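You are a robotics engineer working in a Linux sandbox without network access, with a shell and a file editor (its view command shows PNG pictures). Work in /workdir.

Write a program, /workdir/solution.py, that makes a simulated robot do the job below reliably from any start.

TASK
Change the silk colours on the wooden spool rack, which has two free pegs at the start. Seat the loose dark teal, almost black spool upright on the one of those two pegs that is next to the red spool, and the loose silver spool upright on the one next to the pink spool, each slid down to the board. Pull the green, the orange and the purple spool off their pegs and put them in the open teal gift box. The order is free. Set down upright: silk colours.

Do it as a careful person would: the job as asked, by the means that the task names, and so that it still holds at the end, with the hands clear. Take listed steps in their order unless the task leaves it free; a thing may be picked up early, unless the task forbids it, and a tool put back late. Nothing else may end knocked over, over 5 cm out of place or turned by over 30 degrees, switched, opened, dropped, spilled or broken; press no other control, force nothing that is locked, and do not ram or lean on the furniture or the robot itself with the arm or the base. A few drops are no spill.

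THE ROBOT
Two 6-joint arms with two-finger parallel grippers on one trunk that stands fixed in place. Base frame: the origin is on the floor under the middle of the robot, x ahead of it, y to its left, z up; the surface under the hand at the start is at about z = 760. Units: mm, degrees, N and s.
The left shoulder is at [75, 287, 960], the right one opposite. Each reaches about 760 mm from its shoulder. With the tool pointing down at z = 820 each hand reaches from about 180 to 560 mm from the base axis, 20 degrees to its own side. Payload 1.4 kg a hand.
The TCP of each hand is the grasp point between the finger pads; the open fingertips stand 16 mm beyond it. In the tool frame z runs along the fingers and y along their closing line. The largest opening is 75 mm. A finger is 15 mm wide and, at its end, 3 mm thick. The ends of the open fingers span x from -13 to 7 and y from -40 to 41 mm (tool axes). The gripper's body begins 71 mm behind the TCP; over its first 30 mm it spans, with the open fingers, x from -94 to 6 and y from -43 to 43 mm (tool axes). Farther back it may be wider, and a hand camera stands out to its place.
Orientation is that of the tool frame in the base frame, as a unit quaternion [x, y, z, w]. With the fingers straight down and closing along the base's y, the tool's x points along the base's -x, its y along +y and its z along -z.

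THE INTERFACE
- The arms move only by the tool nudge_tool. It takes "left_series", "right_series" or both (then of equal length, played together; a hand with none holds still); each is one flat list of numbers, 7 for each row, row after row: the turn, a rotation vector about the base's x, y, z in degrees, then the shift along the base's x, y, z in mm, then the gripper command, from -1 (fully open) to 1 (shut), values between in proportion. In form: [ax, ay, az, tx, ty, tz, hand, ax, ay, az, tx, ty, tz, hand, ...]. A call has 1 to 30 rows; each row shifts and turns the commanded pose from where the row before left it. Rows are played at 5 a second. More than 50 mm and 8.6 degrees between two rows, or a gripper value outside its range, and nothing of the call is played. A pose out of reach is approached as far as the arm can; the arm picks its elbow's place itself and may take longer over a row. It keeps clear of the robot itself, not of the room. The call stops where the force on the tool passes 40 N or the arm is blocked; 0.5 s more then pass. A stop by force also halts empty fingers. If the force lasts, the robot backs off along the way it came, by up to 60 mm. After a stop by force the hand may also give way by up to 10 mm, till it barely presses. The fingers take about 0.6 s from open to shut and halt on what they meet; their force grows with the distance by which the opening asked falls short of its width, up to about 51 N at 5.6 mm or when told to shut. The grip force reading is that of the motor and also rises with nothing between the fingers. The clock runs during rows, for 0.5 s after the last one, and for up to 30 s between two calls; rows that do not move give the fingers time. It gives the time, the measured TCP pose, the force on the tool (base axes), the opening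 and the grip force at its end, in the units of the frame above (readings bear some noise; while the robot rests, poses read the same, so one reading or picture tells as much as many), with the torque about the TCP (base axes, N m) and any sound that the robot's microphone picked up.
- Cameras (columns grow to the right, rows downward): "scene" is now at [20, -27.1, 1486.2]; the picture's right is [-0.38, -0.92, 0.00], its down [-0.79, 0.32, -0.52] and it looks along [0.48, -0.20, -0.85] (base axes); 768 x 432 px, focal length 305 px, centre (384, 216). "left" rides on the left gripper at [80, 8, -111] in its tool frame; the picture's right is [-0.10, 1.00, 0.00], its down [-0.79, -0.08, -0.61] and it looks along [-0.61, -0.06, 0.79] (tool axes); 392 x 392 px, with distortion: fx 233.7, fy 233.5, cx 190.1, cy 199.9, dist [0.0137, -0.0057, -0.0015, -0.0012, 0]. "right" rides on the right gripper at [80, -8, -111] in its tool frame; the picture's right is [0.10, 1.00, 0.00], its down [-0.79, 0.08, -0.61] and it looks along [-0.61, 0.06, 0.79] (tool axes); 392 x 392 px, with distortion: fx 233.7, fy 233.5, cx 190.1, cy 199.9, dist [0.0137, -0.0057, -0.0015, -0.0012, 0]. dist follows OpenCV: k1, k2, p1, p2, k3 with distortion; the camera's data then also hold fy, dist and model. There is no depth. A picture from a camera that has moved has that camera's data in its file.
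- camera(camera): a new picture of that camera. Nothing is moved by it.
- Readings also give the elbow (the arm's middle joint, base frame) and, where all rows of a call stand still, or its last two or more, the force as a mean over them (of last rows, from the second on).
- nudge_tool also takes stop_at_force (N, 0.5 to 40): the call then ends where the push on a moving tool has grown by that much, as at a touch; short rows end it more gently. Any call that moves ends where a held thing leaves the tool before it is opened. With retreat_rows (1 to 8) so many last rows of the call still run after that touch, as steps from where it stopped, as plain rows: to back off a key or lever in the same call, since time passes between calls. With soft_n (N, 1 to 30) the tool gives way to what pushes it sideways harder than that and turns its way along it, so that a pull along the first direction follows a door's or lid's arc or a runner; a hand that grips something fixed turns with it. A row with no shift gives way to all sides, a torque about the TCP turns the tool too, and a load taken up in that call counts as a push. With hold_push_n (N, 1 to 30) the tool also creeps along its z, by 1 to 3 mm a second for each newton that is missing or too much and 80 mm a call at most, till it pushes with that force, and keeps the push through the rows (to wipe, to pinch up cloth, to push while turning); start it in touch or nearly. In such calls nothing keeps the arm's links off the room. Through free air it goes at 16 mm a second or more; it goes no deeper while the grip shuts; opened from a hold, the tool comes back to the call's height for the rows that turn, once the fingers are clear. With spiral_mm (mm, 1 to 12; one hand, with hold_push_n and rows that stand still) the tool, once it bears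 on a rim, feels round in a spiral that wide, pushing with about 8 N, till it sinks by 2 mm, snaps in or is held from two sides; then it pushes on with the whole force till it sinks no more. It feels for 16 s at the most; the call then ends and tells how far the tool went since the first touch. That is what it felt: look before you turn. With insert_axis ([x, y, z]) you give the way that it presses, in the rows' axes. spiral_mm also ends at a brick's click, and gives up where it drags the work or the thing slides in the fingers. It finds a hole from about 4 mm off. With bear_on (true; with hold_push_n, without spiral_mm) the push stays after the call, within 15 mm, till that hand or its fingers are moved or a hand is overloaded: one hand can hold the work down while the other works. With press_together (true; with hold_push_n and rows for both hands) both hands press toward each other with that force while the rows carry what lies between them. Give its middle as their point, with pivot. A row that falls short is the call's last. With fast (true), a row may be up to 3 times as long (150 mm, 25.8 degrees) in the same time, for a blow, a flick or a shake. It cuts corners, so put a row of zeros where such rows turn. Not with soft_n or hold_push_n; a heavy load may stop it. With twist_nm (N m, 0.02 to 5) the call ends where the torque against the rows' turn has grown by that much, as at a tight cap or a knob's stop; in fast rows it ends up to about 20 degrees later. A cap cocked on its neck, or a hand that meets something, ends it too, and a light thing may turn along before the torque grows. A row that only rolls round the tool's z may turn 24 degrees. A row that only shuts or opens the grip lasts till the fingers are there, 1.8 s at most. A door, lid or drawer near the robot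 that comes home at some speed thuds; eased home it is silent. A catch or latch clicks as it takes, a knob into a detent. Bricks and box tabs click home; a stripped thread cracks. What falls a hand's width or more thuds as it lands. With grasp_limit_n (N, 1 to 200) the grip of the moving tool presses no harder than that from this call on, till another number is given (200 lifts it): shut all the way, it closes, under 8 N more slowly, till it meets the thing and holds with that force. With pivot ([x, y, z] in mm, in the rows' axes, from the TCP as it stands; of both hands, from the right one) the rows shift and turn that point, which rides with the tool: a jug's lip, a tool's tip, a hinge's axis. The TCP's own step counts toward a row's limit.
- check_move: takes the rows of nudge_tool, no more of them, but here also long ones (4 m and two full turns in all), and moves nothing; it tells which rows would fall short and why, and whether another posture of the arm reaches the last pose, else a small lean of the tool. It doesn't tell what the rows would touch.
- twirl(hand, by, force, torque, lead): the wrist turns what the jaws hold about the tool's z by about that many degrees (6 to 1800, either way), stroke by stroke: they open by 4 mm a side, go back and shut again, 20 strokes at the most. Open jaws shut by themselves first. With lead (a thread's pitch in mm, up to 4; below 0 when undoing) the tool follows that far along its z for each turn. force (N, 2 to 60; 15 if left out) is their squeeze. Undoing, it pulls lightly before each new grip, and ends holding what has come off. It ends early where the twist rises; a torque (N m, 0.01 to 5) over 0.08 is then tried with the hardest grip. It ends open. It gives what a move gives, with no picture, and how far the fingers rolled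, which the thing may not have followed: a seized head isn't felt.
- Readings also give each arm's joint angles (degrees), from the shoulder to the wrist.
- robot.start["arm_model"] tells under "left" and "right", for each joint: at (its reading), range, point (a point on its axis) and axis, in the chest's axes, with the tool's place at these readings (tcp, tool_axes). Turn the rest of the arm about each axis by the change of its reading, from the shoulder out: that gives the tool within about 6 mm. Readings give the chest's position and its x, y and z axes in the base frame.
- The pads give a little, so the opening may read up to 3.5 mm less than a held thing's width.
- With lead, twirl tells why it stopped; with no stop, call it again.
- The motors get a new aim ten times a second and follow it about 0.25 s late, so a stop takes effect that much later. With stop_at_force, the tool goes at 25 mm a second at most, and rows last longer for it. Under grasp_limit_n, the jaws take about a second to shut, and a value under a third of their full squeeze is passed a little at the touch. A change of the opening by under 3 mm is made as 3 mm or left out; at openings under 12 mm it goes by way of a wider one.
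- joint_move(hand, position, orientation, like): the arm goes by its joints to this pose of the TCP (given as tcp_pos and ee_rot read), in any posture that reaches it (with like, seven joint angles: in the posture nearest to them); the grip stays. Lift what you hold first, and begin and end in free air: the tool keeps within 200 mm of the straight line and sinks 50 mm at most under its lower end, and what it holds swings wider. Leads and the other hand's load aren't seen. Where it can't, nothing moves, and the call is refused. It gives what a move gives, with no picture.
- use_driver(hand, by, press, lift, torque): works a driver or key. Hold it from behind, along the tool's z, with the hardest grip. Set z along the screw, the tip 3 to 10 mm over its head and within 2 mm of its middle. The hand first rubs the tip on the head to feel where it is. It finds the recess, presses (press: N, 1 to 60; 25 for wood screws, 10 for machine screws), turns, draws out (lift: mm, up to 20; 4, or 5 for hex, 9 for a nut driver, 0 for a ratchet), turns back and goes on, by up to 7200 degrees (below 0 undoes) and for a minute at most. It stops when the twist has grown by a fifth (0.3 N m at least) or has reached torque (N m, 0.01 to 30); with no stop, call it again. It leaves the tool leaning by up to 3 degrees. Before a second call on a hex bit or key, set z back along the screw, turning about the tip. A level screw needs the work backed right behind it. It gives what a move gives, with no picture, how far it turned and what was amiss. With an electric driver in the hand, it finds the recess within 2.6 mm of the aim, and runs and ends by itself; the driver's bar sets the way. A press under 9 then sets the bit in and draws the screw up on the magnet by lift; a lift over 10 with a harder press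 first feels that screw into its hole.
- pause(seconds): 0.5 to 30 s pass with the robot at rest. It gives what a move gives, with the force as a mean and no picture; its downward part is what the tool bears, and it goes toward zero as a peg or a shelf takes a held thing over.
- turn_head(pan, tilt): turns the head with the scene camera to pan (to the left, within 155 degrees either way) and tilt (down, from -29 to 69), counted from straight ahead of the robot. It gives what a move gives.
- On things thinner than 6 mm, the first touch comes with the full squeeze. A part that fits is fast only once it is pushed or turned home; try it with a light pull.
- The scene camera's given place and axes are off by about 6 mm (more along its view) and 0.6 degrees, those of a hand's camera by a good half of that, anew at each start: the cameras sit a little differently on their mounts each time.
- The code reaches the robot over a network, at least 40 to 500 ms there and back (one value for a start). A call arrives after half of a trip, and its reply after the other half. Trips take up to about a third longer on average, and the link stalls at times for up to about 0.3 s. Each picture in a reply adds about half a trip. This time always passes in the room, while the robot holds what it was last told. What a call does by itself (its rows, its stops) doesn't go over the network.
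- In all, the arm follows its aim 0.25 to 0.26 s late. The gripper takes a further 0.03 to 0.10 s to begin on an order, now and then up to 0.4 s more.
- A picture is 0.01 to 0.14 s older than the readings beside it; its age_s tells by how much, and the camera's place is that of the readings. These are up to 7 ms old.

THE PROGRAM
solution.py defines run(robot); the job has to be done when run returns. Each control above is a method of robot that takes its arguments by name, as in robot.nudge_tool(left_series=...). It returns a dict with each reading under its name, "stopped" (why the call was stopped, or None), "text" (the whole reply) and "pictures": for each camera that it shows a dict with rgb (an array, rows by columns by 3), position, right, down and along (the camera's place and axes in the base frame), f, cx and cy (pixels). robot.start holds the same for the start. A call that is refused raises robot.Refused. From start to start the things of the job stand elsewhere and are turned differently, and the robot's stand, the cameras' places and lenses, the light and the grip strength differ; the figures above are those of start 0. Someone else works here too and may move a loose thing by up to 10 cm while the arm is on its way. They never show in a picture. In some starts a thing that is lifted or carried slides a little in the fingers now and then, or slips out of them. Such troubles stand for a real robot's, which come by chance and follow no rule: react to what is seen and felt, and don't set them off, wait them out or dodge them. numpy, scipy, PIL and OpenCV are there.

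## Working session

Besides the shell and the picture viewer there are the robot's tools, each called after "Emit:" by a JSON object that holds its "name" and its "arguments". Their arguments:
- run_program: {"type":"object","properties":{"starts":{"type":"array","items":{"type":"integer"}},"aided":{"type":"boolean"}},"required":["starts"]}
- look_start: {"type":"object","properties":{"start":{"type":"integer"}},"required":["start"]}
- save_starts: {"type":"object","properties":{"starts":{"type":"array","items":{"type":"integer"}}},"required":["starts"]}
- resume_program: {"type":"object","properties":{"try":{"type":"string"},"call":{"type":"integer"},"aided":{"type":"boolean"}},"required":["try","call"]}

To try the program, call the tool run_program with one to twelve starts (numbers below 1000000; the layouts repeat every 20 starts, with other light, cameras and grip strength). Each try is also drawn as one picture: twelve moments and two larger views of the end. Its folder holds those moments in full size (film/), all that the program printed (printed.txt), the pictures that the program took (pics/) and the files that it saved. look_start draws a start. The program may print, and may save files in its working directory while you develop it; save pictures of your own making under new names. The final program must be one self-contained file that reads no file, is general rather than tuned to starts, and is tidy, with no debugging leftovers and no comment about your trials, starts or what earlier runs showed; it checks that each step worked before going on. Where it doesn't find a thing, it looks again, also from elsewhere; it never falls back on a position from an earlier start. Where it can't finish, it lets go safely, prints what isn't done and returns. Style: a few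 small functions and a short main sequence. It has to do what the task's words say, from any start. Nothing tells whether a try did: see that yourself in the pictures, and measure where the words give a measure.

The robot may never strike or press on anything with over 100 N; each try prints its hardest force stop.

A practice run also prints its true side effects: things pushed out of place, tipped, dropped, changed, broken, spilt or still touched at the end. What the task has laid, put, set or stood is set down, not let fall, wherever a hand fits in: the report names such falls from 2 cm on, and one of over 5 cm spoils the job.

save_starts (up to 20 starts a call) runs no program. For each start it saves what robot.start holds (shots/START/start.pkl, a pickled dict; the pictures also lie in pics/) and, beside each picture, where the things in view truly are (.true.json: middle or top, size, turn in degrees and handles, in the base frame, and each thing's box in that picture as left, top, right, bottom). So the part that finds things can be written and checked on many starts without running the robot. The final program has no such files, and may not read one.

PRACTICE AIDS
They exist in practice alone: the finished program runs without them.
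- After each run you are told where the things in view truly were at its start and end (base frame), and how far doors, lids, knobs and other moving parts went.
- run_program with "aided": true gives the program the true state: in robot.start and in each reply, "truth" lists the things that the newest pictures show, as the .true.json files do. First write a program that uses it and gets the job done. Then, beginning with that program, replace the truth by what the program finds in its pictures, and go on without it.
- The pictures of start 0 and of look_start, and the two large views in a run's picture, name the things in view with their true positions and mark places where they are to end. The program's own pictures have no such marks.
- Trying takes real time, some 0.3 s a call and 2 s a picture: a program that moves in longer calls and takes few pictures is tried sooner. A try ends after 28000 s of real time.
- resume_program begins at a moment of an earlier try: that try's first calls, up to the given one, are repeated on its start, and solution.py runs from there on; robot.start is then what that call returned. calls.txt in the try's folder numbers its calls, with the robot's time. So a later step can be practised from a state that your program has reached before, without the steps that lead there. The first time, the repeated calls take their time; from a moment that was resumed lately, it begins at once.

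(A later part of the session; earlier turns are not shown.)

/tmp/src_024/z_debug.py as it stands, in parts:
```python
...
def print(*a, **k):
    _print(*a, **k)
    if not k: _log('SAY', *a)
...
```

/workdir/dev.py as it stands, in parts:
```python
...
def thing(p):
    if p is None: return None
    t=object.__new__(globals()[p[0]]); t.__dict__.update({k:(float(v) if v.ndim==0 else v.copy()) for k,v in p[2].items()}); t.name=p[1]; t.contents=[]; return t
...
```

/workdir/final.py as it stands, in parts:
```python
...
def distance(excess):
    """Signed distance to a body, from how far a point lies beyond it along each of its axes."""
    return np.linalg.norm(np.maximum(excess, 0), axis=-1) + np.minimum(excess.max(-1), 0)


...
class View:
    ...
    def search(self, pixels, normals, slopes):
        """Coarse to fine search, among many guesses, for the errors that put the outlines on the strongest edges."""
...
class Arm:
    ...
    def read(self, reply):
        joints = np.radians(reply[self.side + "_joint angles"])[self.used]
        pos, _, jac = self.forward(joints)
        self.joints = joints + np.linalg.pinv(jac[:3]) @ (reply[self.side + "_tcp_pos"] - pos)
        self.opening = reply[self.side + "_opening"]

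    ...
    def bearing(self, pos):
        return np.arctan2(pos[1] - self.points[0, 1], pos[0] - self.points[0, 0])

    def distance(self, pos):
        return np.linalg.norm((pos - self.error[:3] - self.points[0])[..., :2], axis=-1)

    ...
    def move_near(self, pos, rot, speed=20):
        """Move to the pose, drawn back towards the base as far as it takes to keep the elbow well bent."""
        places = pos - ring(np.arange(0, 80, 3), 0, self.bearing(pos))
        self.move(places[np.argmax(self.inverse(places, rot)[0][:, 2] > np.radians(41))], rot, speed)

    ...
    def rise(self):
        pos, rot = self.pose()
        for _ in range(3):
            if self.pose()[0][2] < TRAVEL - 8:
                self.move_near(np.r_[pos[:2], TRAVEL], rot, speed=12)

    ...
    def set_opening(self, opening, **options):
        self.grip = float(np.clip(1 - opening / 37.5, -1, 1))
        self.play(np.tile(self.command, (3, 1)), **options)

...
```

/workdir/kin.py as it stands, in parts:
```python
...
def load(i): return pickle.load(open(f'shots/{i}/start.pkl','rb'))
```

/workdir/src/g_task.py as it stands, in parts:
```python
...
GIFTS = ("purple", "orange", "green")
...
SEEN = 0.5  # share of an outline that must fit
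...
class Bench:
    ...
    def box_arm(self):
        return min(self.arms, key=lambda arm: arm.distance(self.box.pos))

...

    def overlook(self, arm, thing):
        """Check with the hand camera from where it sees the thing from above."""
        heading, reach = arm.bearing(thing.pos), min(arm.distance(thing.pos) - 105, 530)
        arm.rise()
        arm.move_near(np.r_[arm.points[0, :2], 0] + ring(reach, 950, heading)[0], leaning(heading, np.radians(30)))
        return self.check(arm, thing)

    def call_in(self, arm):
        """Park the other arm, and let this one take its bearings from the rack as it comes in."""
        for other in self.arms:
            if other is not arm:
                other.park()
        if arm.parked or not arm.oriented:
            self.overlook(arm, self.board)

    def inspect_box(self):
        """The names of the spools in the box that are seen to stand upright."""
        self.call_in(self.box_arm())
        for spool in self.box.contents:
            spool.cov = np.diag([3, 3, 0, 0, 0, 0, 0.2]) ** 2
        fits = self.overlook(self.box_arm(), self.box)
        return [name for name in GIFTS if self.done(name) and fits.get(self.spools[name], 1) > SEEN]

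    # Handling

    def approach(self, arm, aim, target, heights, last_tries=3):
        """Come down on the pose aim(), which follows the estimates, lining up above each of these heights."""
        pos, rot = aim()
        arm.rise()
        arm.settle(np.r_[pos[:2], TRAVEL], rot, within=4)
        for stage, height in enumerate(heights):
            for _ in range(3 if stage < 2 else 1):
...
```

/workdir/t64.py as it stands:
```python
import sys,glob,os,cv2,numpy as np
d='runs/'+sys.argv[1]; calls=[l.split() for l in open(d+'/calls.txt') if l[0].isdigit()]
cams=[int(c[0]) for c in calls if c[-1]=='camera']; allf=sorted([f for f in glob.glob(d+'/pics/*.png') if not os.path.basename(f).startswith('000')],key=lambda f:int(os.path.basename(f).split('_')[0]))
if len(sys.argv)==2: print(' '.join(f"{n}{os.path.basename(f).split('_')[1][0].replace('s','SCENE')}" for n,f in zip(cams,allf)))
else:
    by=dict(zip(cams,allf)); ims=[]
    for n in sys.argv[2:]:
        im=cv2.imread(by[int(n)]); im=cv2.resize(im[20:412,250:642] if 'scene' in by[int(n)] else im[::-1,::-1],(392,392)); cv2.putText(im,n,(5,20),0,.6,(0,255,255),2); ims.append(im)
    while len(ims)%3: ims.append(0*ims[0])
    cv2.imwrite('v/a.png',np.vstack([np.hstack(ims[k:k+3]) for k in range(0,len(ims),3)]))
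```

```bash
cd /workdir && sed -n 80,545p solution.py
```

```text
class Thing:
    """A rigid shape. cov is the uncertainty of its shift, its turn and its radius."""
    radius = 0.0
    drift = np.zeros(7)

    def __init__(self, pos, rot=np.eye(3), doubt=np.zeros(7)):
        self.pos, self.rot, self.cov, self.contents = np.array(pos, float), rot, np.diag(np.square(doubt)), []

    def local(self, points):
        return (points - self.pos) @ self.rot

    def world(self, points):
        return points @ self.rot.T + self.pos

    def move_to(self, pos, rot):
        for thing in self.contents:
            thing.pos = pos + rot @ self.local(thing.pos)
        self.pos, self.rot = pos, rot

    def correct(self, step):
        self.move_to(self.pos + step[:3], turn(step[3:6]) @ self.rot)
        self.radius = self.radius + step[6]


class Peg(Thing):
    radius, height = PEG_RADIUS, PEG_HEIGHT

    def outline(self, eye):
        return flanks(self.radius, 10, self.height - 2, eye, 6)

    def gap(self, points):
        p = self.local(points)
        return distance(np.stack([np.hypot(p[..., 0], p[..., 1]) - self.radius, p[..., 2] - self.height], -1))

    def hides(self, eye, points):
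        eye, way = self.local(eye), (points - eye) @ self.rot + 1e-9
        flat = (way[:, :2] ** 2).sum(1)
        nearest = -way[:, :2] @ eye[:2] / flat
        chord = nearest ** 2 - (eye[:2] @ eye[:2] - (self.radius + 1.5) ** 2) / flat
        half = np.sqrt(np.maximum(chord, 0))
        ends = np.sort((np.array([0, self.height + 1]) - eye[2]) / way[:, 2:], axis=1)
        return np.maximum(nearest - half, ends[:, 0]).clip(0) < np.minimum(nearest + half, ends[:, 1]).clip(None, 1)


class Spool(Peg):
    radius, height = 13.0, SPOOL_HEIGHT
    drift = np.array([0.3, 0.3, 0, 0, 0, 0, 0.05])

    def outline(self, eye):
        facing, spread = np.arctan2(eye[1], eye[0]), np.linspace(-1.1, 1.1, 7)
        slope = np.arctan2(np.hypot(*eye[:2]) * np.cos(spread) - self.radius, eye[2] - COLLAR - SHOULDER)
        foot = self.radius - SHOULDER * (1 - np.cos(slope)), COLLAR - 1 + SHOULDER * (1 - np.sin(slope))
        return np.vstack([flanks(self.radius, 12, self.height - 12, eye, 7, 1),
                          arc(CORE_RADIUS - 0.6, self.height, facing + spread + np.pi * (eye[2] > self.height)),
                          arc(CORE_RADIUS, self.height - COLLAR, facing + spread),
                          arc(*foot, facing + spread, 1)])

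    def gap(self, points):
        """Less a berth, because the least touch of an opening finger tips a spool over."""
        return super().gap(points) - 2

    def cloud(self):
        return self.world(np.vstack([ring(self.radius, h, ALL_ROUND) for h in (2, self.height)]))

    def waist(self):
        """Points through and closely around the middle, to keep clear of other things."""
        return self.world(np.vstack([ring(r, self.height / 2, ALL_ROUND) for r in (5, self.radius + 1.5)]))


class Board(Thing):
    size, spacing, clearance = BOARD, 10, 1.7
    insets = 0.7, 0  # how far inside its true place a far and a near top edge shows
    blocks = [(BOARD * [0, 0, 0.5], BOARD / 2)]

    def outline(self, eye):
        x, y, height = self.size / [2, 2, 1]
        corners = np.array([[x, -y, 0], [x, y, 0], [-x, y, 0], [-x, -y, 0]])
        seen, ends = [eye[0] > x, eye[1] > y, eye[0] < -x, eye[1] < -y], []
        for k, (a, b) in enumerate(zip(corners, np.roll(corners, -1, 0))):
            top = height * UP - self.insets[int(seen[k])] * unit(a + b)
            ends += [(a + top, b + top)] * int(seen[k] or eye[2] > height + 5)
            ends += [(a + self.clearance * UP, b + self.clearance * UP)] * int(seen[k])
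            ends += [(a, a + height * UP)] * int(seen[k] != seen[k - 1])
        return np.vstack([line(a, b, int(np.linalg.norm(b - a) / self.spacing)) for a, b in ends])

    def cloud(self):
        return self.world(grid(*[np.linspace(-0.5, 0.5, 9)] * 2, [0, 1]) * self.size)

    def gap(self, points):
        points = self.local(points)
        return np.min([distance(np.abs(points - middle) - half) for middle, half in self.blocks], 0)

    def hides(self, eye, points):
        eye, way = self.local(eye), (points - eye) @ self.rot + 1e-9
        spans = np.sort([[(mid - half - eye) / way, (mid + half - eye) / way] for mid, half in self.blocks], 1)
        return (spans[:, 0].max(-1).clip(0) < spans[:, 1].min(-1).clip(None, 1)).any(0)


class Box(Board):
    size, spacing, clearance, insets = BOX, 7, 0.8, (0.9, 0.3)
    drift = np.array([0.6, 0.6, 0, 0, 0, 0.008, 0])
    blocks = [(np.r_[side * (BOX[:2] - WALL) / 2, BOX[2] / 2], np.r_[np.where(side, WALL, BOX[:2]), BOX[2]] / 2)
              for side in np.array([[1, 0], [0, 1], [-1, 0], [0, -1]])]

    def gap_inside(self, points):
        """Like gap, for points that may not pass beyond the walls."""
        p = self.local(points)
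        return distance(np.stack([BOX[0] / 2 - WALL - np.abs(p[..., :2]).max(-1), p[..., 2] - BOX[2]], -1))


class Fingers(Thing):
    """The gripper in its own frame. Each row of the section is z, back x and thickness of a finger."""
    section = np.array([[16, -3, 2.3], [8, -11, 3.9], [-13, -26.1, 7.3], [-45, -48, 21], [-71, -60, 25]])
    front = 6.2

    def __init__(self, opening):
        super().__init__(np.zeros(3))
        self.half = opening / 2

    def outline(self, eye):
        outer = np.array([[self.front, self.half + thickness, z] for z, _, thickness in self.section[:4]])
        inner = np.array([[-9.2, self.half, 10], [-18.1, self.half, 0], [-26.75, self.half, -14]])
        tip = np.array([[5.2, self.half, 16.3], [5.2, self.half + 2, 16.3]])
        return np.vstack([line(a * mirror, b * mirror, int(np.linalg.norm(b - a) / 3) + 2)
                          for mirror in ([1, 1, 1], [1, -1, 1]) for edge in (outer, inner, tip)
                          for a, b in zip(edge, edge[1:])])

    def clouds(self):
        z, across, outer = grid(np.r_[16:-30:-4, -35:-72:-9], np.linspace(0, 1, 4), [0, 1]).T
        back, thickness = (np.interp(-z, -self.section[:, 0], self.section[:, k]) for k in (1, 2))
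        finger = np.c_[self.front + across * (back - self.front), self.half + outer * thickness, z]
        return finger, finger * [1, -1, 1]


# Matching outlines to pictures.

BLOOM = 0.35  # pixels by which an edge shows shifted towards its darker side


def sample(image, pixels):
    flat = pixels.astype(np.float32).reshape(-1, pixels.shape[-2], 2)
    values = cv2.remap(image, flat[..., 0], flat[..., 1], cv2.INTER_LINEAR, borderMode=cv2.BORDER_REPLICATE)
    return values.reshape(pixels.shape[:-1] + image.shape[2:])


def camera_pose(picture):
    axes = np.array([picture["right"], picture["down"], picture["along"]]).T
    return np.array(picture["position"], float), Rotation.from_matrix(axes).as_matrix()


class View:
    """An undistorted picture and the uncertain pose of its camera."""

    def __init__(self, picture):
        self.f, self.centre = picture["f"], np.array([picture["cx"], picture["cy"]])
        rgb = np.ascontiguousarray(picture["rgb"])
        if "dist" in picture:
            lens, ideal = (np.array([[self.f, 0, self.centre[0]], [0, fy, self.centre[1]], [0, 0, 1]])
                           for fy in (picture["fy"], self.f))
            distortion = np.array(picture["dist"], float)
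            maps = cv2.initUndistortRectifyMap(lens, distortion, None, ideal, rgb.shape[1::-1], cv2.CV_32F)
            rgb = cv2.remap(rgb, *maps, cv2.INTER_LINEAR, borderMode=cv2.BORDER_REPLICATE)
        self.rgb, self.covered = rgb.astype(np.float32), np.zeros(rgb.shape[:2], np.uint8)

    def place(self, pos, rot, cov, jac=np.eye(6)):
        """cov belongs to the errors that shift and turn the camera by jac."""
        self.pos, self.rot, self.cov, self.jac, self.error = pos, rot, cov, jac, np.zeros(len(cov))
        return self

    def correct(self, step):
        twist = self.jac @ step
        self.pos, self.rot, self.error = self.pos + twist[:3], turn(twist[3:]) @ self.rot, self.error + step

    def project(self, points):
        seen = (points - self.pos) @ self.rot
        return self.f * seen[..., :2] / np.maximum(seen[..., 2:], 1) + self.centre

    def cover(self, points, margin=4):
        hull = cv2.convexHull(self.project(points).round().astype(np.int32))
        cv2.fillPoly(self.covered, [hull], 1)
        cv2.polylines(self.covered, [hull], True, 1, 2 * margin)

    def outlines(self, things):
        """The visible outline rows, their owners, their pixels and their normals in the picture."""
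        parts = [t.outline(t.local(self.pos)) @ t.rot.T + np.outer([1, 0, 0], t.pos) for t in things]
        rows, owner = np.vstack(parts), np.repeat(np.arange(len(parts)), [len(p) for p in parts])
        pixels = self.project(rows[:, 0])
        seen = ((pixels > 5) & (pixels < np.array(self.covered.shape[::-1]) - 6)).all(1)
        seen &= (rows[:, 0] - self.pos) @ self.rot[:, 2] > 30
        seen[seen] = self.covered[tuple(pixels[seen, ::-1].astype(int).T)] == 0
        for k, thing in enumerate(things):
            others = seen & (owner != k)
            if others.any():
                seen[others] = ~thing.hides(self.pos, rows[others, 0])
        rows, owner, pixels = rows[seen], owner[seen], pixels[seen]
        return rows, owner, pixels, unit(self.project(rows[:, 0] + 0.1 * rows[:, 1]) - pixels)[:, ::-1] * [1, -1]

    def contrast(self, pixels, normals, reach):
        """Edge strength along the normals, with changes of colour counting more than changes of light."""
        steps = np.arange(-reach - 3, reach + 3.1, 0.5)
        lines, along = pixels[:, None] + steps[:, None] * normals[:, None], normals[:, None, ::-1] * [1.5, -1.5]
        colour = sum(sample(self.rgb, lines + k * along) for k in (-1, 0, 1)) / 3 + 20
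        change = gaussian_filter1d(colour, 1.4, axis=1, order=1) / gaussian_filter1d(colour, 10, axis=1)
        return steps[6:-6], 2 * np.linalg.norm(change - 0.6 * change.mean(2, keepdims=True), axis=2)[:, 6:-6]

    def nearest_edges(self, pixels, normals, window):
        steps, strength = self.contrast(pixels, normals, np.ceil(2 * window))
        before, here, after = strength[:, :-2], strength[:, 1:-1], strength[:, 2:]
        scores = here * (here > before) * (here >= after) * np.exp(-0.5 * (steps[1:-1] / window) ** 2)
        best = np.arange(len(scores)), scores.argmax(1)
        fraction = (0.25 * (before - after) / (before + after - 2 * here - 1e-9))[best].clip(-0.25, 0.25)
        offset = steps[1:-1][best[1]] + fraction
        ahead, behind = (sample(self.rgb, pixels + (offset[:, None] + k) * normals).mean(1) + 10 for k in (2, -2))
        return offset + BLOOM * np.tanh(3 * np.log(ahead / behind)), scores[best]

    def slopes(self, things, rows, owner, normals):
        """How far each outline point moves along its normal per error of the camera and of the things."""
        points = rows[:, 0]
        seen = (points - self.pos) @ self.rot
        pull = np.c_[normals, -(normals * seen[:, :2]).sum(1) / seen[:, 2]] * self.f / seen[:, 2:] @ self.rot.T
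        twist, growth = np.cross(points, pull), (pull * rows[:, 2]).sum(1)
        columns = [-np.c_[pull, twist - np.cross(self.pos, pull)] @ self.jac]
        for thing in things:
            moves = np.array([t is thing or t in thing.contents for t in things])[owner]
            columns.append(np.c_[pull, twist - np.cross(thing.pos, pull), growth] * moves[:, None])
        return np.hstack(columns)

    def match(self, things, search=False):
        """Correct the camera and the things; gives the share of each one's visible outline that fits."""
        parts = [self] + things
        bounds = np.cumsum([0] + [len(p.cov) for p in parts])
        root = block_diag(*[np.linalg.cholesky(p.cov + 1e-12 * np.eye(len(p.cov))) for p in parts])
        total = np.zeros(len(root))
        for window in [0] * int(search) + [6, 4, 3, 2, 2, 1.5, 1.5]:
            rows, owner, pixels, normals = self.outlines(things)
            if len(rows) < 6:
                return {}
            slopes = self.slopes(things, rows, owner, normals) @ root
            if window:
                offset, strength = self.nearest_edges(pixels, normals, window)
                weight = np.minimum(strength / 0.08, 1) ** 2 / (1 + (2 * offset / window) ** 2) / (0.4 * window) ** 2
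                cov = np.linalg.inv(slopes.T @ (slopes * weight[:, None]) + np.eye(len(root)))
                step = cov @ (slopes.T @ (weight * offset) - total)
            else:
                step = self.search(pixels, normals, [self.slopes(things, rows, owner, 0 * normals + way) @ root
                                                     for way in np.eye(2)])
            total += step
            for part, a, b in zip(parts, bounds, bounds[1:]):
                part.correct(root[a:b] @ step)
        for part, a, b in zip(parts, bounds, bounds[1:]):
            part.cov = root[a:b] @ cov @ root[a:b].T
        fits = (np.abs(offset) < 1) * np.minimum(strength / 0.08, 1)
        return {thing: fits[owner == k].mean() for k, thing in enumerate(things) if (owner == k).sum() >= 6}

    @cached_property
    def edge_maps(self):
        """How much the edges of eight directions stand out, at four degrees of blur."""
        colour = np.log(cv2.GaussianBlur(self.rgb, (0, 0), 1) + 20)
        down, right = np.gradient(colour - 0.6 * colour.mean(2, keepdims=True), axis=(0, 1))
        edges = np.dstack([np.linalg.norm(x * right + y * down, axis=2).clip(0, 0.1)
                           for x, y, _ in np.float32(ring(1, 0, np.arange(8) * np.pi / 8))])
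        usual = cv2.GaussianBlur(edges, (0, 0), 9)
        inside = np.pad(self.covered[1:-1, 1:-1] == 0, 1)[..., None]
        return [(cv2.GaussianBlur(edges, (0, 0), blur) - usual) * inside for blur in (3, 2, 1.2, 0.7)]

    def search(self, pixels, normals, slopes):
        """Coarse to fine search, among many guesses, for the errors that put the outlines on the strongest edges."""
        sector = np.round(np.arctan2(normals[:, 1], normals[:, 0]) * 8 / np.pi).astype(int) % 8
        _, gains, ways = np.linalg.svd(np.vstack(slopes), full_matrices=False)
        ways, random = ways[:6], np.random.default_rng(0)
        moves, corner = np.float32([ways @ s.T for s in slopes]), np.array(self.covered.shape[::-1]) - 1
        guesses = np.zeros((int(np.clip(4 * gains[0] / np.sqrt(len(pixels)), 8, 60)), len(ways)))
        for edges, spread, count in zip(self.edge_maps, (1.1, 0.35, 0.15, 0.06), (250, 60, 40, 30)):
            trials = np.float32(guesses[:, None] + spread * random.standard_normal((len(guesses), count, len(ways))))
            trials[:, 0] = guesses
            x, y = ((trials @ moves[k] + np.float32(pixels[:, k] + 0.5)).clip(0, corner[k]).astype(int) for k in (0, 1))
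            scores = 15 * edges[y, x, sector].sum(2) - (trials ** 2).sum(2) / 2
            guesses = trials[np.arange(len(trials)), scores.argmax(1)]
        return guesses[scores.max(1).argmax()] @ ways


# The arms.

class Arm:
    """One arm. error holds the estimated shift of its base and the offsets of its joint readings."""
    used = [0, 1, 3, 4, 5, 6]
    doubt = np.r_[9, 9, 5, np.radians([1.2, 1, 1, 2.5, 2.5, 2.5])]
    drift = np.r_[0.4, 0.4, 0.4, np.radians([0.15, 0.1, 0.1, 0.3, 0.3, 0.4])]
    slack = np.radians([0.12, 0.75, 0.3, 0.2, 0.15, 0.15])  # lead that a joint needs to overcome its friction

    def __init__(self, robot, side):
        self.robot, self.side, start = robot, side, robot.start
        model, chest = start["arm_model"][side], np.array(start["chest axes"])
        self.home, self.limits = np.radians(model["at"])[self.used], np.radians(model["range"])[self.used]
        self.points = np.array(model["point"])[self.used] @ chest + start["chest position"]
        self.axes = unit(np.array(model["axis"])[self.used] @ chest)
        self.tcp = np.array(model["tcp"]) @ chest + start["chest position"]
        self.tool = Rotation.from_matrix((np.array(model["tool_axes"]) @ chest).T).as_matrix()
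        self.forget()
        self.read(start)
        self.command = self.last_look = self.joints
        self.grip, self.parked = -1.0, False
        self.held = self.held_name = self.as_gripped = None
        (tcp, tool), (pos, rot) = self.pose(), camera_pose(start["pictures"][side])
        self.mount = (pos - tcp) @ tool, tool.T @ rot, np.diag(np.r_[3, 3, 3, np.radians([0.3] * 3)] ** 2)

    def forget(self):
        self.error, self.cov, self.oriented = np.zeros(9), np.diag(self.doubt ** 2), False

    def forward(self, joints):
        """Position, orientation and Jacobian of the tool."""
        rot, shift, axes, points = np.eye(3), np.zeros(3), [], []
        for k, (axis, point) in enumerate(zip(self.axes, self.points)):
            step = turn((joints - self.home)[..., k, None] * axis)
            shift, rot = shift + apply(rot, point - step @ point), rot @ step
            axes.append(rot @ axis)
            points.append(rot @ point + shift)
        pos = rot @ self.tcp + shift
        jac = np.stack([np.concatenate([np.cross(a, pos - p), a], -1) for a, p in zip(axes, points)], -1)
        return pos, rot @ self.tool, jac

    def inverse(self, pos, rot):
        """Joint readings for rows of poses, and the degrees that each leaves to the limits (below 0: not reached)."""
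        low, high = self.limits.T + np.radians([[3], [-3]])
        low[2] = np.radians(31)  # with a straighter elbow the arm sways
        weight, joints = np.array([1, 1, 1, 200, 200, 200]), np.tile(self.joints, (len(pos), 1))
        for _ in range(16):
            p, r, jac = self.forward(joints + self.error[3:])
            miss, jac = weight * np.c_[pos - self.error[:3] - p, turn_between(r, rot)], weight[:, None] * jac
            if np.abs(miss).max() < 0.03:
                break
            step = np.linalg.solve(jac.mT @ jac + 30 * np.eye(6), jac.mT @ miss[..., None])[..., 0]
            joints = np.clip(joints + step / np.maximum(1, np.abs(step).max(1, keepdims=True) / 0.5), low, high)
        spare = np.degrees(np.minimum(joints - low, high - joints).min(1))
        return joints, np.where(np.linalg.norm(miss, axis=1) < 2, spare, -1)

    def read(self, reply):
        joints = np.radians(reply[self.side + "_joint angles"])[self.used]
        pos, _, jac = self.forward(joints)
        self.joints = joints + np.linalg.pinv(jac[:3]) @ (reply[self.side + "_tcp_pos"] - pos)
        self.opening = reply[self.side + "_opening"]

    def pose(self):
        pos, rot, _ = self.forward(self.joints + self.error[3:])
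        return pos + self.error[:3], rot

    def bearing(self, pos):
        return np.arctan2(pos[1] - self.points[0, 1], pos[0] - self.points[0, 0])

    def distance(self, pos):
        return np.linalg.norm((pos - self.error[:3] - self.points[0])[..., :2], axis=-1)

    def play(self, commands, **options):
        pos, rot, _ = self.forward(np.vstack([self.command, commands]))
        turns, shifts = np.degrees(turn_between(rot[:-1], rot[1:])), np.diff(pos, axis=0)
        rows = np.c_[turns, shifts, np.full(len(commands), self.grip)]
        for k in range(0, len(rows), 30):
            reply = self.robot.nudge_tool(**{self.side + "_series": rows[k:k + 30].ravel().tolist()}, **options)
            self.read(reply)
            if reply["stopped"]:
                self.command = self.joints
                raise Trouble(f"the {self.side} arm stopped: {reply['stopped']}")
        self.command = commands[-1]

    def move(self, pos, rot, speed=20):
        """One straight move of about speed mm a row; the command leads each joint the way it turns."""
        (here, facing), self.parked = self.pose(), False
        twist = turn_between(facing, rot)
        count = int(1.3 * max(np.linalg.norm(pos - here), 280 * np.linalg.norm(twist)) / speed + 1.5)
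        share = np.r_[1:count + 1, count][:, None] / count
        share -= 0.1 * np.sin(2 * np.pi * share)
        joints, spare = self.inverse(here + share * (pos - here), turn(share * twist) @ facing)
        if spare[-1] < 0:
            raise Trouble(f"a place is out of the {self.side} arm's reach")
        leads = [np.clip(self.command - self.joints, -0.04, 0.04)]
        for step in np.diff(joints, axis=0, prepend=[self.joints]):
            lead = leads[-1]
            leads.append(np.clip(lead + 4 * step, np.minimum(lead, -self.slack), np.maximum(lead, self.slack)))
        self.play(joints + leads[1:])

    def move_near(self, pos, rot, speed=20):
        """Move to the pose, drawn back towards the base as far as it takes to keep the elbow well bent."""
        places = pos - ring(np.arange(0, 80, 3), 0, self.bearing(pos))
        self.move(places[np.argmax(self.inverse(places, rot)[0][:, 2] > np.radians(41))], rot, speed)

    def settle(self, pos, rot, within=1.0, tries=4):
        """Move until the tool has arrived, sideways by within mm and in height by twice that."""
        for _ in range(tries):
            miss = pos - self.pose()[0]
            if np.hypot(*miss[:2]) < within and abs(miss[2]) < 2 * within:
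                break
            self.move(pos, rot)

    def glide(self, pos, rot, stage):
        """Go up or down to the pose in stages, each of which undoes the sideways stray of the last."""
        height = self.pose()[0][2]
        for z in np.linspace(height, pos[2], int(abs(pos[2] - height) / stage) + 2)[1:]:
            self.move(np.r_[pos[:2], z], rot, speed=6)
            if z < height and self.pose()[0][2] > z + 10:
                self.play(self.joints[None])
                raise Trouble(f"the {self.side} hand's way down is blocked")

    def rise(self):
        pos, rot = self.pose()
        for _ in range(3):
            if self.pose()[0][2] < TRAVEL - 8:
                self.move_near(np.r_[pos[:2], TRAVEL], rot, speed=12)

    def park(self):
        """Go out to the side, clear of the other arm and of the head camera's view."""
        if not self.parked:
            side = np.sign(self.points[0, 1])
            self.rise()
            self.move(np.array([200, 430 * side, 1000]), leaning(side * np.pi / 4, 0), speed=30)
            self.parked = True

    def set_opening(self, opening, **options):
        self.grip = float(np.clip(1 - opening / 37.5, -1, 1))
        self.play(np.tile(self.command, (3, 1)), **options)

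    def cloud(self, opening):
        """Points on the fingers, the gripper's body and the hand camera, in the tool frame."""
        body = grid([-90, -40, 6], np.linspace(-45, 45, 6), [-71, -100])
        ball = unit(grid([-1, 0, 1], [-1, 0, 1], [-1, -0.3, 0.3, 1]))
        return np.vstack([*Fingers(opening).clouds(), body, self.mount[0] - 12 * self.mount[1][:, 2] + 27 * ball])

    def follow_held(self, view):
        """Find how the held spool has slid since it was gripped or, if that fits much better, how it has swung."""
        held, (pos, rot), ways = self.held, self.as_gripped, np.zeros((3, 7))
        ways[:, :3], ways[2, 4] = (rot[:, 2], rot[:, 0], np.cross([0, 1, 0], pos)), 1
        poses = {0.4: (held.pos, held.rot)}
        for spread, handicap in (([9, 1, 0.02], 0), ([9, 2, 0.2], 0.15)):
            held.pos, held.rot, held.cov = pos, rot, ways.T * np.square(spread) @ ways
            fit = view.match([held], search=True).get(held, 0)
            poses[fit - handicap] = held.pos, held.rot
        held.pos, held.rot = poses[max(poses)]

    def look(self, things):
        """Take a picture and correct the camera's mount, the held spool, the arm and the things by it."""
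        view = View(self.robot.camera(camera=self.side)["pictures"][self.side]).place(*self.mount)
        fingers = Fingers(self.opening)
        if self.opening > 30 and not self.held:
            view.match([fingers], search=not self.oriented)
            self.mount = view.pos, view.rot, view.cov + np.diag([0.04] * 3 + [1e-7] * 3)
        for cloud in (*fingers.clouds(), grid([-80, 8], [-70, 70], [-71, -95])):
            view.cover(cloud)
        if self.held and self.pose()[0][2] > TRAVEL - 45:
            self.follow_held(view.place(*self.mount[:2], np.zeros((6, 6))))
        if self.held:
            view.cover(self.held.cloud())
        travel, self.last_look = np.degrees(np.abs(self.joints - self.last_look).max()), self.joints
        cov = self.cov + np.diag((self.drift * min(1 + travel / 15, 4)) ** 2)
        pos, rot, jac = self.forward(self.joints + self.error[3:])
        lever = rot @ self.mount[0]
        jac[:3] += np.cross(jac[3:].T, lever).T
        view.place(pos + self.error[:3] + lever, rot @ self.mount[1], cov, np.c_[np.eye(6, 3), jac])
        for thing in things:
            thing.cov = thing.cov + np.diag(thing.drift ** 2)
        fits = view.match(things, search=True)
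        self.error, self.cov, self.oriented = self.error + view.error, view.cov, True
        return fits


# Finding things with the head camera.
```

```bash
cd /workdir && python3 t64.py 026_start215 286 295 302 311 314 321; cat src/z_debug.py | head -70; cat dev.py | head -50
```

```text
# ---- debug wrapper
import pickle, traceback, time
np.set_printoptions(precision=1, suppress=True, linewidth=220)
_OUT = open('out.txt', 'w'); _LOG = []; _S = dict(n=0, clock=0, truth=None, bench=None, seen={})
def _log(*a): print(f"[{_S['n']}]", *a, file=_OUT, flush=True)
class _Robot:
    def __init__(s, r): s.r, s.start, s.Refused = r, r.start, r.Refused
    def __getattr__(s, name):
        def call(**kw):
            rep = getattr(s.r, name)(**kw); _S['n'] += 1
            if 'clock' in rep: _S['clock'] = rep['clock']; _S['rep'] = rep
            if name == 'camera':
                _S['pic'] = rep['pictures'][kw['camera']]; _S['truth'] = rep.get('truth')
                if kw['camera'] == 'scene': pickle.dump(_S['pic'], open(f"scene{_S['n']}.pkl", 'wb'))
                for t in rep.get('truth') or []:
                    if 'silk' in t['name'] or t['name'] in ('gift box', 'spool rack'): _S['seen'].setdefault(t['name'], set())
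            extra = [l for l in rep['text'].split('\n') if not l.startswith(('left_', 'right_', 'clock', 'chest', 'head')) and 'joints allow' not in l] if name == 'nudge_tool' else []
            if rep.get('stopped') or extra: _log('  REPLY', rep.get('stopped'), extra)
            return rep
        return call
def _wrap(cls, name, before=None, after=None):
    f = getattr(cls, name)
    def g(self, *a, **k):
        c = before(self, *a, **k) if before else None
        r = f(self, *a, **k)
        if after: after(self, r, c, *a, **k)
        return r
    setattr(cls, name, g)
def _nm(t):
    b = _S['bench']
    for n, s in b.spools.items():
        if s is t: return str(n)[:3]
    return 'HELD' if any(a.held is t for a in b.arms) else type(t).__name__[:3]
_match = View.match
def _m(self, things, search=False):
    r = _match(self, things, search); _S['view'] = self
    if len(things) == 1 and type(things[0]) is Spool: _S['hf'] = r.get(things[0], 0)
    _S.setdefault('dots', []).append(self.outlines(things)[2])
    return r
View.match = _m
def _plain(t): return None if t is None else (type(t).__name__, _nm(t), {k: np.copy(v) for k, v in vars(t).items() if k != 'contents'})
def _state(arm, things):
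    return dict(side=arm.side, joints=arm.joints, opening=arm.opening, error=arm.error.copy(), cov=arm.cov.copy(), mount=arm.mount, oriented=arm.oriented, held=_plain(arm.held), held_name=arm.held_name, as_gripped=arm.as_gripped, things=[_plain(t) for t in things])
def _look0(arm, things):
    _S['dots'] = []
    return arm.pose()[0], _state(arm, things)
def _look1(arm, fits, c, things):
    v = _S['view']; im = cv2.resize(v.rgb[..., ::-1].astype(np.uint8), None, fx=2, fy=2, interpolation=cv2.INTER_CUBIC)
    for d in _S['dots']:
        for u in d: cv2.circle(im, tuple(((u + .5) * 2 - .5).round().astype(int).tolist()), 1, (0, 255, 255), -1)
    cv2.imwrite(f"look{_S['n']:03d}.jpg", im[::-1, ::-1])
    _LOG.append(dict(n=_S['n'], before=c[1], after=_state(arm, things), truth=_S['truth'], pic={k: x for k, x in _S['pic'].items() if k != 'rgb'}))
    h = f"held f{_S.get('hf', 0):.1f} {arm.held.pos} {np.degrees(np.arctan2(-arm.held.rot[0,2],-arm.held.rot[2,2])):.1f} op {arm.opening}" if arm.held else ''
    _log('  look', arm.side[0], arm.pose()[0], 'd', arm.pose()[0] - c[0], ' '.join(f"{_nm(t)}{int(f*9.99)}" for t, f in fits.items() if not _nm(t).isdigit()), h)
_wrap(Arm, 'look', _look0, _look1)
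_wrap(Arm, 'set_opening', None, lambda a, r, c, o, **k: _log('  opening', round(o, 1), '->', a.opening, 'force', _S['rep'][a.side + '_grasp_force'], a.pose()[0]))
_wrap(Arm, 'move', None, lambda a, r, c, p, rot, *x, **k: print(f"[{_S['n']}]", a.side[0], p, a.pose()[0] - p, round(np.degrees(np.linalg.norm(turn_between(a.pose()[1], rot))), 1), np.array(_S['rep'][a.side + '_contact_force']), a.opening, file=_MOV, flush=True))
_PLAY = []
_wrap(Arm, 'play', lambda a, c, **k: (a.command, a.joints), lambda a, r, c, cmds, **k: _PLAY.append((_S['n'], a.side, c[0], c[1], np.array(cmds), a.joints, _S['rep'][a.side + '_contact_force'])))
_MOV = open('moves.txt', 'w')
_wrap(Bench, '__init__', None, lambda b, r, c, *a: _S.update(bench=b))
_wrap(Bench, 'survey', None, lambda b, r, c: _log('SURVEY board', b.board.pos, 'box', b.box.pos, {n: s.pos[:2].round().tolist() for n, s in b.spools.items() if n in (*SEATS, *GIFTS)}, len(b.spools), {k: int(v) for k, v in b.site_of.items()}))
_wrap(Bench, 'take', lambda b, arm, name, grasp, heading: _log('TAKE', arm.side, name, round(np.degrees(np.arccos(-grasp.rot[2,2]))), round(np.degrees(heading)), b.spools[name].pos, 't', _S['clock']))
_wrap(Bench, 'put', lambda b, arm, base, foot, heading: _log('PUT', type(base).__name__, foot, base.local(foot), round(np.degrees(heading)), 't', _S['clock']))
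_wrap(Bench, 'slide_box', lambda b, arm, shift: _log('SLIDE', shift))
_wrap(Bench, 'spot_for', None, lambda b, r, c, name, arm, grasp, things: grasp is arm.held and _log('  room', round(float(r[0]), 1)))
_print = print
def print(*a, **k):
import pickle,time,glob,copy,json,os
exec(open('final.py').read())
from mont import mont
import kin
np.set_printoptions(precision=2,suppress=True,linewidth=200)
def thing(p):
    if p is None: return None
    t=object.__new__(globals()[p[0]]); t.__dict__.update({k:(float(v) if v.ndim==0 else v.copy()) for k,v in p[2].items()}); t.name=p[1]; t.contents=[]; return t
class Rb:
    def __init__(s,st): s.start=st
    def camera(s,camera): return dict(pictures={camera:s.pic})
def load_run(d):
    d=glob.glob(f'runs/{d}')[0]; st,LOG,PLAY=pickle.load(open(d+'/log.pkl','rb'))
    files=sorted([f for f in glob.glob(d+'/pics/*.png') if 'scene' not in f and not os.path.basename(f).startswith('000')],key=lambda f:int(os.path.basename(f).split('_')[0]))
    cams=[int(l.split()[0]) for l in open(d+'/calls.txt') if 'camera' in l]; allf=sorted([f for f in glob.glob(d+'/pics/*.png') if not os.path.basename(f).startswith('000')],key=lambda f:int(os.path.basename(f).split('_')[0]))
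    byn=dict(zip(cams,allf))
    for L in LOG: L['file']=byn.get(L['n']); assert L['file'] is None or L['before']['side'] in L['file']
    LOG=[L for L in LOG if L['file']]
    return st,LOG,PLAY
def picture(L): return dict(L['pic'],rgb=cv2.imread(L['file'])[...,::-1].copy())
def restore(st,L,key='before'):
    s=L[key]; rb=Rb(st); rb.pic=picture(L); a=Arm(rb,s['side'])
    for k in('joints','opening','error','cov','mount','oriented','held_name'): setattr(a,k,copy.deepcopy(s[k]))
    a.held=thing(s['held']); a.as_gripped=s.get('as_gripped') or a.held and (a.held.pos,a.held.rot); return a,[thing(p) for p in s['things']]
def hand_view(a,L):
    view=View(picture(L)).place(*a.mount)
    for cloud in (*Fingers(a.opening).clouds(), grid([-80, 8], [-70, 70], [-71, -95])): view.cover(cloud)
    if a.held: view.cover(a.held.cloud(),6)
    pos,rot=a.pose(); return view.place(pos+rot@a.mount[0],rot@a.mount[1],np.diag([4,4,4,.02,.02,.02])**2)
def overlay(view,things,k=2):
    im=cv2.resize(view.rgb[...,::-1].astype(np.uint8),None,fx=k,fy=k,interpolation=cv2.INTER_CUBIC)
    for u in view.outlines(things)[2]: cv2.circle(im,tuple(((u+.5)*k-.5).round().astype(int).tolist()),1,(0,255,255),-1)
    return im[::-1,::-1].copy()
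```

View /workdir/v/a.png

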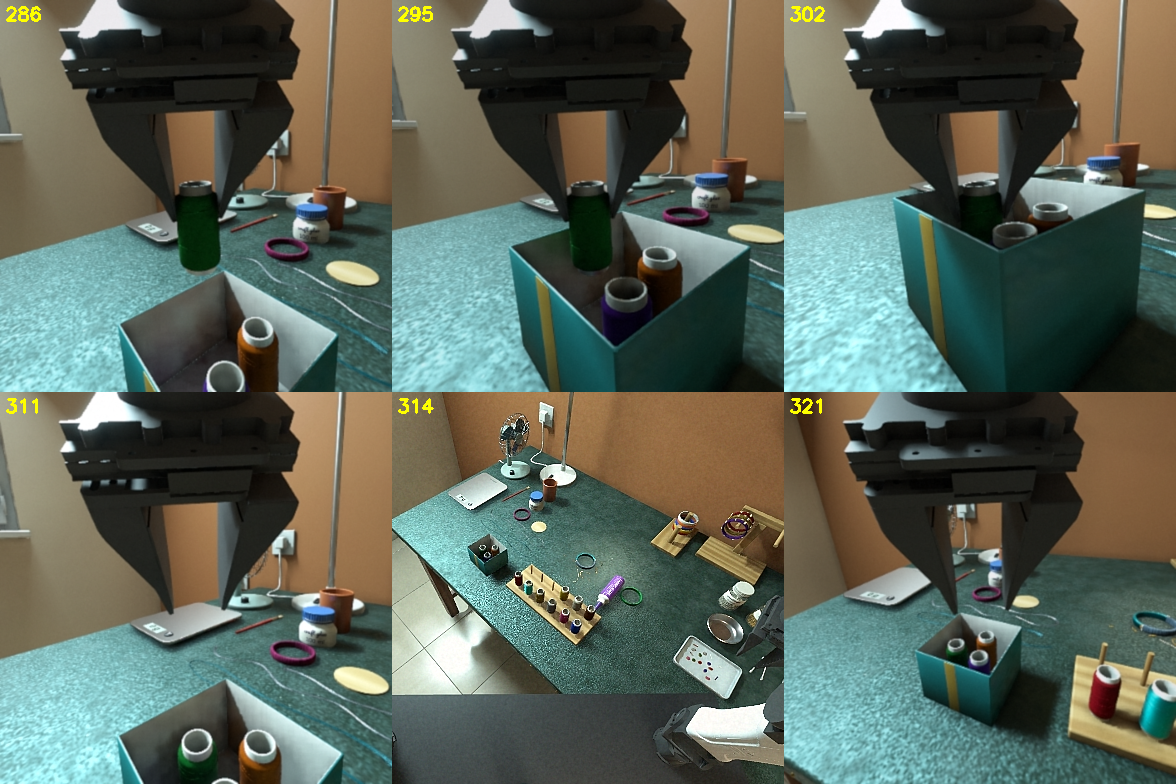

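```bash
cd /workdir && ls runs | wc -l; cat runs/*/printed.txt | grep -v '^\[' | sed 's/[0-9.]\+/N/g' | cut -c1-150 | sort | uniq -c | sort -rn | grep -i "since\|not done\|All five\|stop\|slip\|left the" | head -40; echo ---; grep -h REPLY runs/*/out.txt | sed 's/^\[[0-9]*\]//; s/[0-9.]\+/N/g' | cut -c1-200 | sort | uniq -c | sort -rn | head -20
```

```text
113
     85 All five spools are in their placesN
     78 Starting afresh, since a place is out of the left arm's reach
     17 Starting afresh, since the hand camera shows something else than expected
     16 Starting afresh, since the teal spool is not to be seen
     11 Starting afresh, since the orange spool is not to be seen
     11 Starting afresh, since the left hand's way down is blocked
     11 Looking again, since the board is not to be seen
      9 Starting afresh, since the spool is not where it should be
      9 Starting afresh, since slipped
      7 Starting afresh, since the peg is not where it was
      7 Starting afresh, since the box is not where it should be
      6 Starting afresh, since the right hand's way down is blocked
      5 Starting afresh, since the box cannot be held
      4 Starting afresh, since the hand's way down is blocked
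      3 Not done: ['silver', 'green', 'orange', 'purple']
      2 stopped in row N (right hand): the force on the tool changed by as much as was asked; the commanded pose now lies on the row's line, as far along as t
      2 Starting afresh, since there is no way to bring the green spool to its place
      2 Not done: ['green', 'orange', 'purple']
      1 {'stopped': None, 'text': 'left hand would fall short: row N (row N: joint N at its end (N is at the shoulder); short by N mm and N degrees; no clear 
      1 touch right [ N -N  N] err [-N -N N] [ N -N  N] stopped in row N (right hand): the force on the tool changed by as much as was asked; the commanded po
      1 touch right [ N -N  N] err [-N  N  N] [N N N] stopped in row N (right hand): the force on the tool changed by as much as was asked; the commanded pose
      1 dict_keys(['stopped', 'text', 'clock', 'left_tcp_pos', 'left_ee_rot', 'left_contact_force', 'left_wrist_torque', 'left_opening', 'left_grasp_force', '
      1 Starting afresh, since the spool is not where it was
      1 Starting afresh, since the left arm stopped: stopped in row N (left hand): the held thing left the tool; the commanded pose is now the measured one
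      1 Starting afresh, since the left arm stopped: stopped in row N (left hand): the force on the tool passed its limit at N N (the readings are from after 
      1 Starting afresh, since the fingers missed the green spool
      1 Starting afresh, since the board is not where it was
      1 Not done: the orange spool, the green spool
      1 Not done: standing the teal spool in its place, standing the orange spool in its place
      1 Not done: standing the teal spool in its place
      1 Not done: standing the purple spool in its place, standing the orange spool in its place, standing the green spool in its place, putting the box back
      1 Not done: standing the purple spool in its place
      1 Not done: []
      1 Not done: ['orange', 'purple']
      1 N [N, N, N] [N, -N, N] [N, N, N, N, N, N, -N] stopped in row N (left hand): the force on the tool passed its limit at N N (the readings are from after
      1 Looking again, since the box is not to be seen
---
     31    REPLY None ["right joints allow a turn about the tool's z of: [N, -N]"]
      2    REPLY None ['heard: thud']
      1    REPLY stopped in row N (left hand): the held thing left the tool; the commanded pose is now the measured one ['stopped in row N (left hand): the held thing left the tool; the commanded pose is now 
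      1    REPLY stopped in row N (left hand): the force on the tool passed its limit at N N (the readings are from after the stop); the commanded pose is now the measured one ['stops so far: N, the hardest a
      1    REPLY None ["left joints allow a turn about the tool's z of: [N, -N]"]
```

```bash
cd /workdir && python3 - <<'E'
import glob,re,json,numpy as np,ast
tr={}
for s in range(20):
    for cam in ('scene','right','left'):
        d=json.load(open(f'shots/{s}/pics/000_{cam}.true.json')); items=d if isinstance(d,list) else d.get('things',d)
        sp=[t['centre'][:2] for t in items if t['name']=='spare silk spool']; bx=[t['centre'][:2] for t in items if t['name']=='gift box']; rk=[t['centre'][:2] for t in items if t['name']=='spool rack']
        if len(sp)==2: tr.setdefault(s,{})['sp']=np.array(sp)
        if bx: tr.setdefault(s,{})['bx']=np.array(bx[0])
        if rk: tr.setdefault(s,{})['rk']=np.array(rk[0])
out=[]
for f in sorted(glob.glob('runs/*/out.txt')):
    s=int(f.split('start')[1].split('/')[0].split('_')[0])
    l=[x for x in open(f) if 'SURVEY board' in x and "'teal': [" in x and "'silver': [" in x]
    if not l or 'sp' not in tr[s%20]: continue
    m=re.search(r"board \[(.*?)\] box \[(.*?)\] (\{.*?\})",l[0])
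    if not m: continue
    rk=np.array(m[1].split(),float)[:2]; bx=np.array(m[2].split(),float)[:2]; sp=ast.literal_eval(m[3]); t=tr[s%20]
    off=rk-t['rk']
    e=[np.linalg.norm(sp['teal']-off-t['sp'][0]),np.linalg.norm(sp['silver']-off-t['sp'][1]),np.linalg.norm(bx-off-t['bx']) if 'bx' in t else 0]
    out.append((f.split('/')[1],np.round(e).astype(int).tolist()))
print(len(out)); print([o for o in out if max(o[1])>10])
E
```

```text
80
[]
```

```bash
cd /workdir && grep -l "held thing left\|since slipped" runs/*/printed.txt; echo; grep -l "thud" runs/*/out.txt; echo; for f in $(grep -l "held thing left" runs/*/out.txt); do echo $f; grep -n -B8 -A6 "held thing left" $f | cut -c1-220; done; echo; grep -l "not where it" runs/*/printed.txt; cat fault1.py fault2.py | head -60
```

```text
runs/010_start32/printed.txt
runs/017_start85/printed.txt
runs/017_start86/printed.txt
runs/018_start85/printed.txt
runs/018_start86/printed.txt

runs/017_start85/out.txt
runs/017_start86/out.txt

runs/010_start32/out.txt
101-[364]   look l [711.5  69.9 887.3] d [ 2.5 -0.7 -0.7] HELD6 Box9 gre8 pur8 held [39.4  0.  34.9] 56.8 op 26.8
102-[371]   look l [714.7  68.2 867.1] d [ 0.3  0.3 -0.3] Box2 gre6 held [39.4  0.  34.9] 56.8 op 26.8
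103-[371] SAY Starting afresh, since the hand camera shows something else than expected
104-[376] SURVEY board [ 573.5 -115.9  760. ] box [703.3  72.9 760. ] {'green': [681.0, -53.0], 'silver': [531.0, -111.0], 'teal': [602.0, -43.0], 'purple': [723.0, 63.0]} 11 {'red': 11, 'pink': 7, 'purple': 3, 'orange':
105-[385] SAY Starting afresh, since the left hand's way down is blocked
106-[390] SURVEY board [ 573.5 -115.9  760. ] box [703.3  72.9 760. ] {'green': [681.0, -53.0], 'silver': [531.0, -111.0], 'teal': [602.0, -43.0], 'purple': [723.0, 63.0]} 11 {'red': 11, 'pink': 7, 'purple': 3, 'orange':
107-[398] SAY Starting afresh, since the left hand's way down is blocked
108-[403] SURVEY board [ 573.5 -115.9  760. ] box [703.   72.9 760. ] {'green': [681.0, -53.0], 'silver': [531.0, -111.0], 'teal': [602.0, -43.0], 'purple': [722.0, 63.0]} 11 {'red': 11, 'pink': 7, 'purple': 3, 'orange':
109:[408]   REPLY stopped in row 4 (left hand): the held thing left the tool; the commanded pose is now the measured one ['stopped in row 4 (left hand): the held thing left the tool; the commanded pose is now the measure
110:[408] SAY Starting afresh, since the left arm stopped: stopped in row 4 (left hand): the held thing left the tool; the commanded pose is now the measured one
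111-[409]   opening 12.0 -> 12.0 force 0.1 [ 384.3 -140.8  873.3]
112-[413] SURVEY board [ 573.5 -115.9  760. ] box [703.2  72.7 760. ] {'green': [681.0, -53.0], 'silver': [531.0, -111.0], 'teal': [602.0, -43.0], 'purple': [722.0, 62.0], 'orange': [403.0, -121.0]} 12 {'red': 11, 'pink'
113-[416]   look l [479.8 -17.3 935.3] d [  1.7  22.9 -13.4] Boa9 Box8 Peg9 Peg9 gre9 pin9 sil9 tea8 red9 pur9 ora9 
114-[416] SLIDE [-20  15   0]
115-[417]   opening 26 -> 26.0 force 0.0 [479.9 -17.6 935.4]
116-[419]   look l [667.1  30.7 914.3] d [-1.9 -7.1 -2.1] Boa7 Box9 Peg9 gre9 tea8 red7 pur8 

runs/008_start1/printed.txt
runs/008_start13/printed.txt
runs/008_start16/printed.txt
runs/008_start7/printed.txt
runs/011_start52/printed.txt
runs/011_start59/printed.txt
runs/012_start66/printed.txt
runs/012_start76/printed.txt
runs/016_start81/printed.txt
runs/016_start85/printed.txt
runs/017_start85/printed.txt
runs/025_start202/printed.txt
runs/026_start215/printed.txt

# ---- wrong beliefs, as if things had been moved
_F=set()
def _once(k):
    if k in _F: return False
    _F.add(k); _log('SAY FAULT',k); return True
def _f_take(b,arm,name,grasp,heading):
    if name=='teal' and _once('teal'): b.spools[name].pos=b.spools[name].pos+[-45,-35,0]
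    if name=='silver' and _once('silver'): b.spools[name].pos=b.spools[name].pos+[8,-10,0]
    if name=='orange' and _once('rack'):
        for t in b.things():
            if t is not b.box and t not in b.box.contents: t.pos=t.pos+[-35,-33,0]
_wrap(Bench,'take',_f_take)
def _f_took(b,r,c,arm,name,grasp,heading):
    if name=='purple' and _once('box'): b.box.move_to(b.box.pos+[-40,60,0],b.box.rot)
    if name=='green' and _once('box2'): b.box.move_to(b.box.pos+[-15,-12,0],b.box.rot)
_wrap(Bench,'take',None,_f_took)

# ---- slips
_F=set()
def _slip(arm,r,c,*a,**k):
    if not arm.held or arm.held_name in _F or arm.grip<1: return
    z=arm.pose()[0][2]; n=arm.held_name
    if n=='teal' and z>815 or n=='purple' and z>850 or n=='silver' and z>822:
        _F.add(n); _log('SAY FAULT',n,z); arm.set_opening(arm.opening+6); arm.set_opening(0)
        if arm.opening<22: raise Trouble('slipped')
_wrap(Arm,'move',None,_slip)
```

```bash
cd /workdir && cp -r src /tmp/src_025 && python3 - <<'E'
p='src/g_task.py'; s=open(p).read()
old=s[s.index("    def overlook(self, arm, thing):"):s.index("        arm.rise()\n        arm.move_near(np.r_[arm.points")]
new='''    def overlook(self, arm, thing, aside=0):
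        """Check with the hand camera from where it sees the thing from above, or from that angle aside of there."""
        heading, reach = arm.bearing(thing.pos) + aside, min(arm.distance(thing.pos) - 105, 530)
'''
s=s.replace(old,new)
old=s[s.index("    def inspect_box(self):"):s.index("    # Handling")]
new='''    def inspect_box(self):
        """The names of the spools in the box that are seen to stand upright, from straight on or else from aside."""
        arm, boxed, upright = self.box_arm(), set(filter(self.done, GIFTS)), set()
        self.call_in(arm)
        arm.set_opening(WIDE_OPEN)
        for spool in self.box.contents:
            spool.cov = np.diag([3, 3, 0, 0, 0, 0, 0.2]) ** 2
        for aside in (0, 0.15, -0.15):
            if upright != boxed:
                fits = self.overlook(arm, self.box, aside)
                upright |= {name for name in boxed if fits.get(self.spools[name], 0) > SEEN}
        return upright

'''
s=s.replace(old,new)
open(p,'w').write(s)
E
sed -n 1,22p src/g_task.py; grep -n "PINCH_OPENING\|TAKE_PLAY\|SEEN" src/[a-f]*.py; sed -n 70,120p src/z_debug.py
```

```text
# The job.

SEATS = {"teal": "red", "silver": "pink"}  # each loose spool and the neighbour of its peg
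GIFTS = ("purple", "orange", "green")
HEAD_POSES = [(0, 56), (18, 52), (-18, 60)]
SEEN = 0.5  # share of an outline that must fit
GRIP = 25  # N
HELD_OFFSET = 1.2  # how far ahead of its place a spool sits in the fingers, per radian of tilt
TIGHT = -2.0  # the least room that the hand makes do with
EASY_REACH, FAR_REACH = 590, 615  # distances of the box from an arm's base


class Bench:
    """The arms and all that is known about the things in front of them."""

    def __init__(self, robot):
        self.robot, self.arms = robot, [Arm(robot, "left"), Arm(robot, "right")]
        self.board = self.box = self.box_home = self.bare = None
        self.pegs, self.spools, self.site_of, self.stale = [], {}, {}, True

src/f_plan.py:8:TAKE_PLAY, RELEASE_PLAY, PINCH_OPENING = 16, 4.5, 26
src/f_plan.py:91:    rooms = np.minimum(room(arm, box.world(pos), box.rot @ rot, arm.cloud(PINCH_OPENING), things),
src/f_plan.py:92:                       room(arm, box.world(pos) + shift, box.rot @ rot, arm.cloud(PINCH_OPENING), others))
def print(*a, **k):
    _print(*a, **k)
    if not k: _log('SAY', *a)
_run = run
def run(robot):
    t = time.process_time()
    try: _run(_Robot(robot))
    except Exception:
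        tb = traceback.format_exc(); _log('\n'.join(l for l in tb.split('\n') if l.startswith('  File') and not l.endswith(' g') or not l.startswith(' '))); print('CRASH', tb[-100:])
    pickle.dump(({k: v for k, v in robot.start.items()}, _LOG, _PLAY), open('log.pkl', 'wb'))
    _log('END clock', _S['clock'], 'cpu', time.process_time() - t)
```

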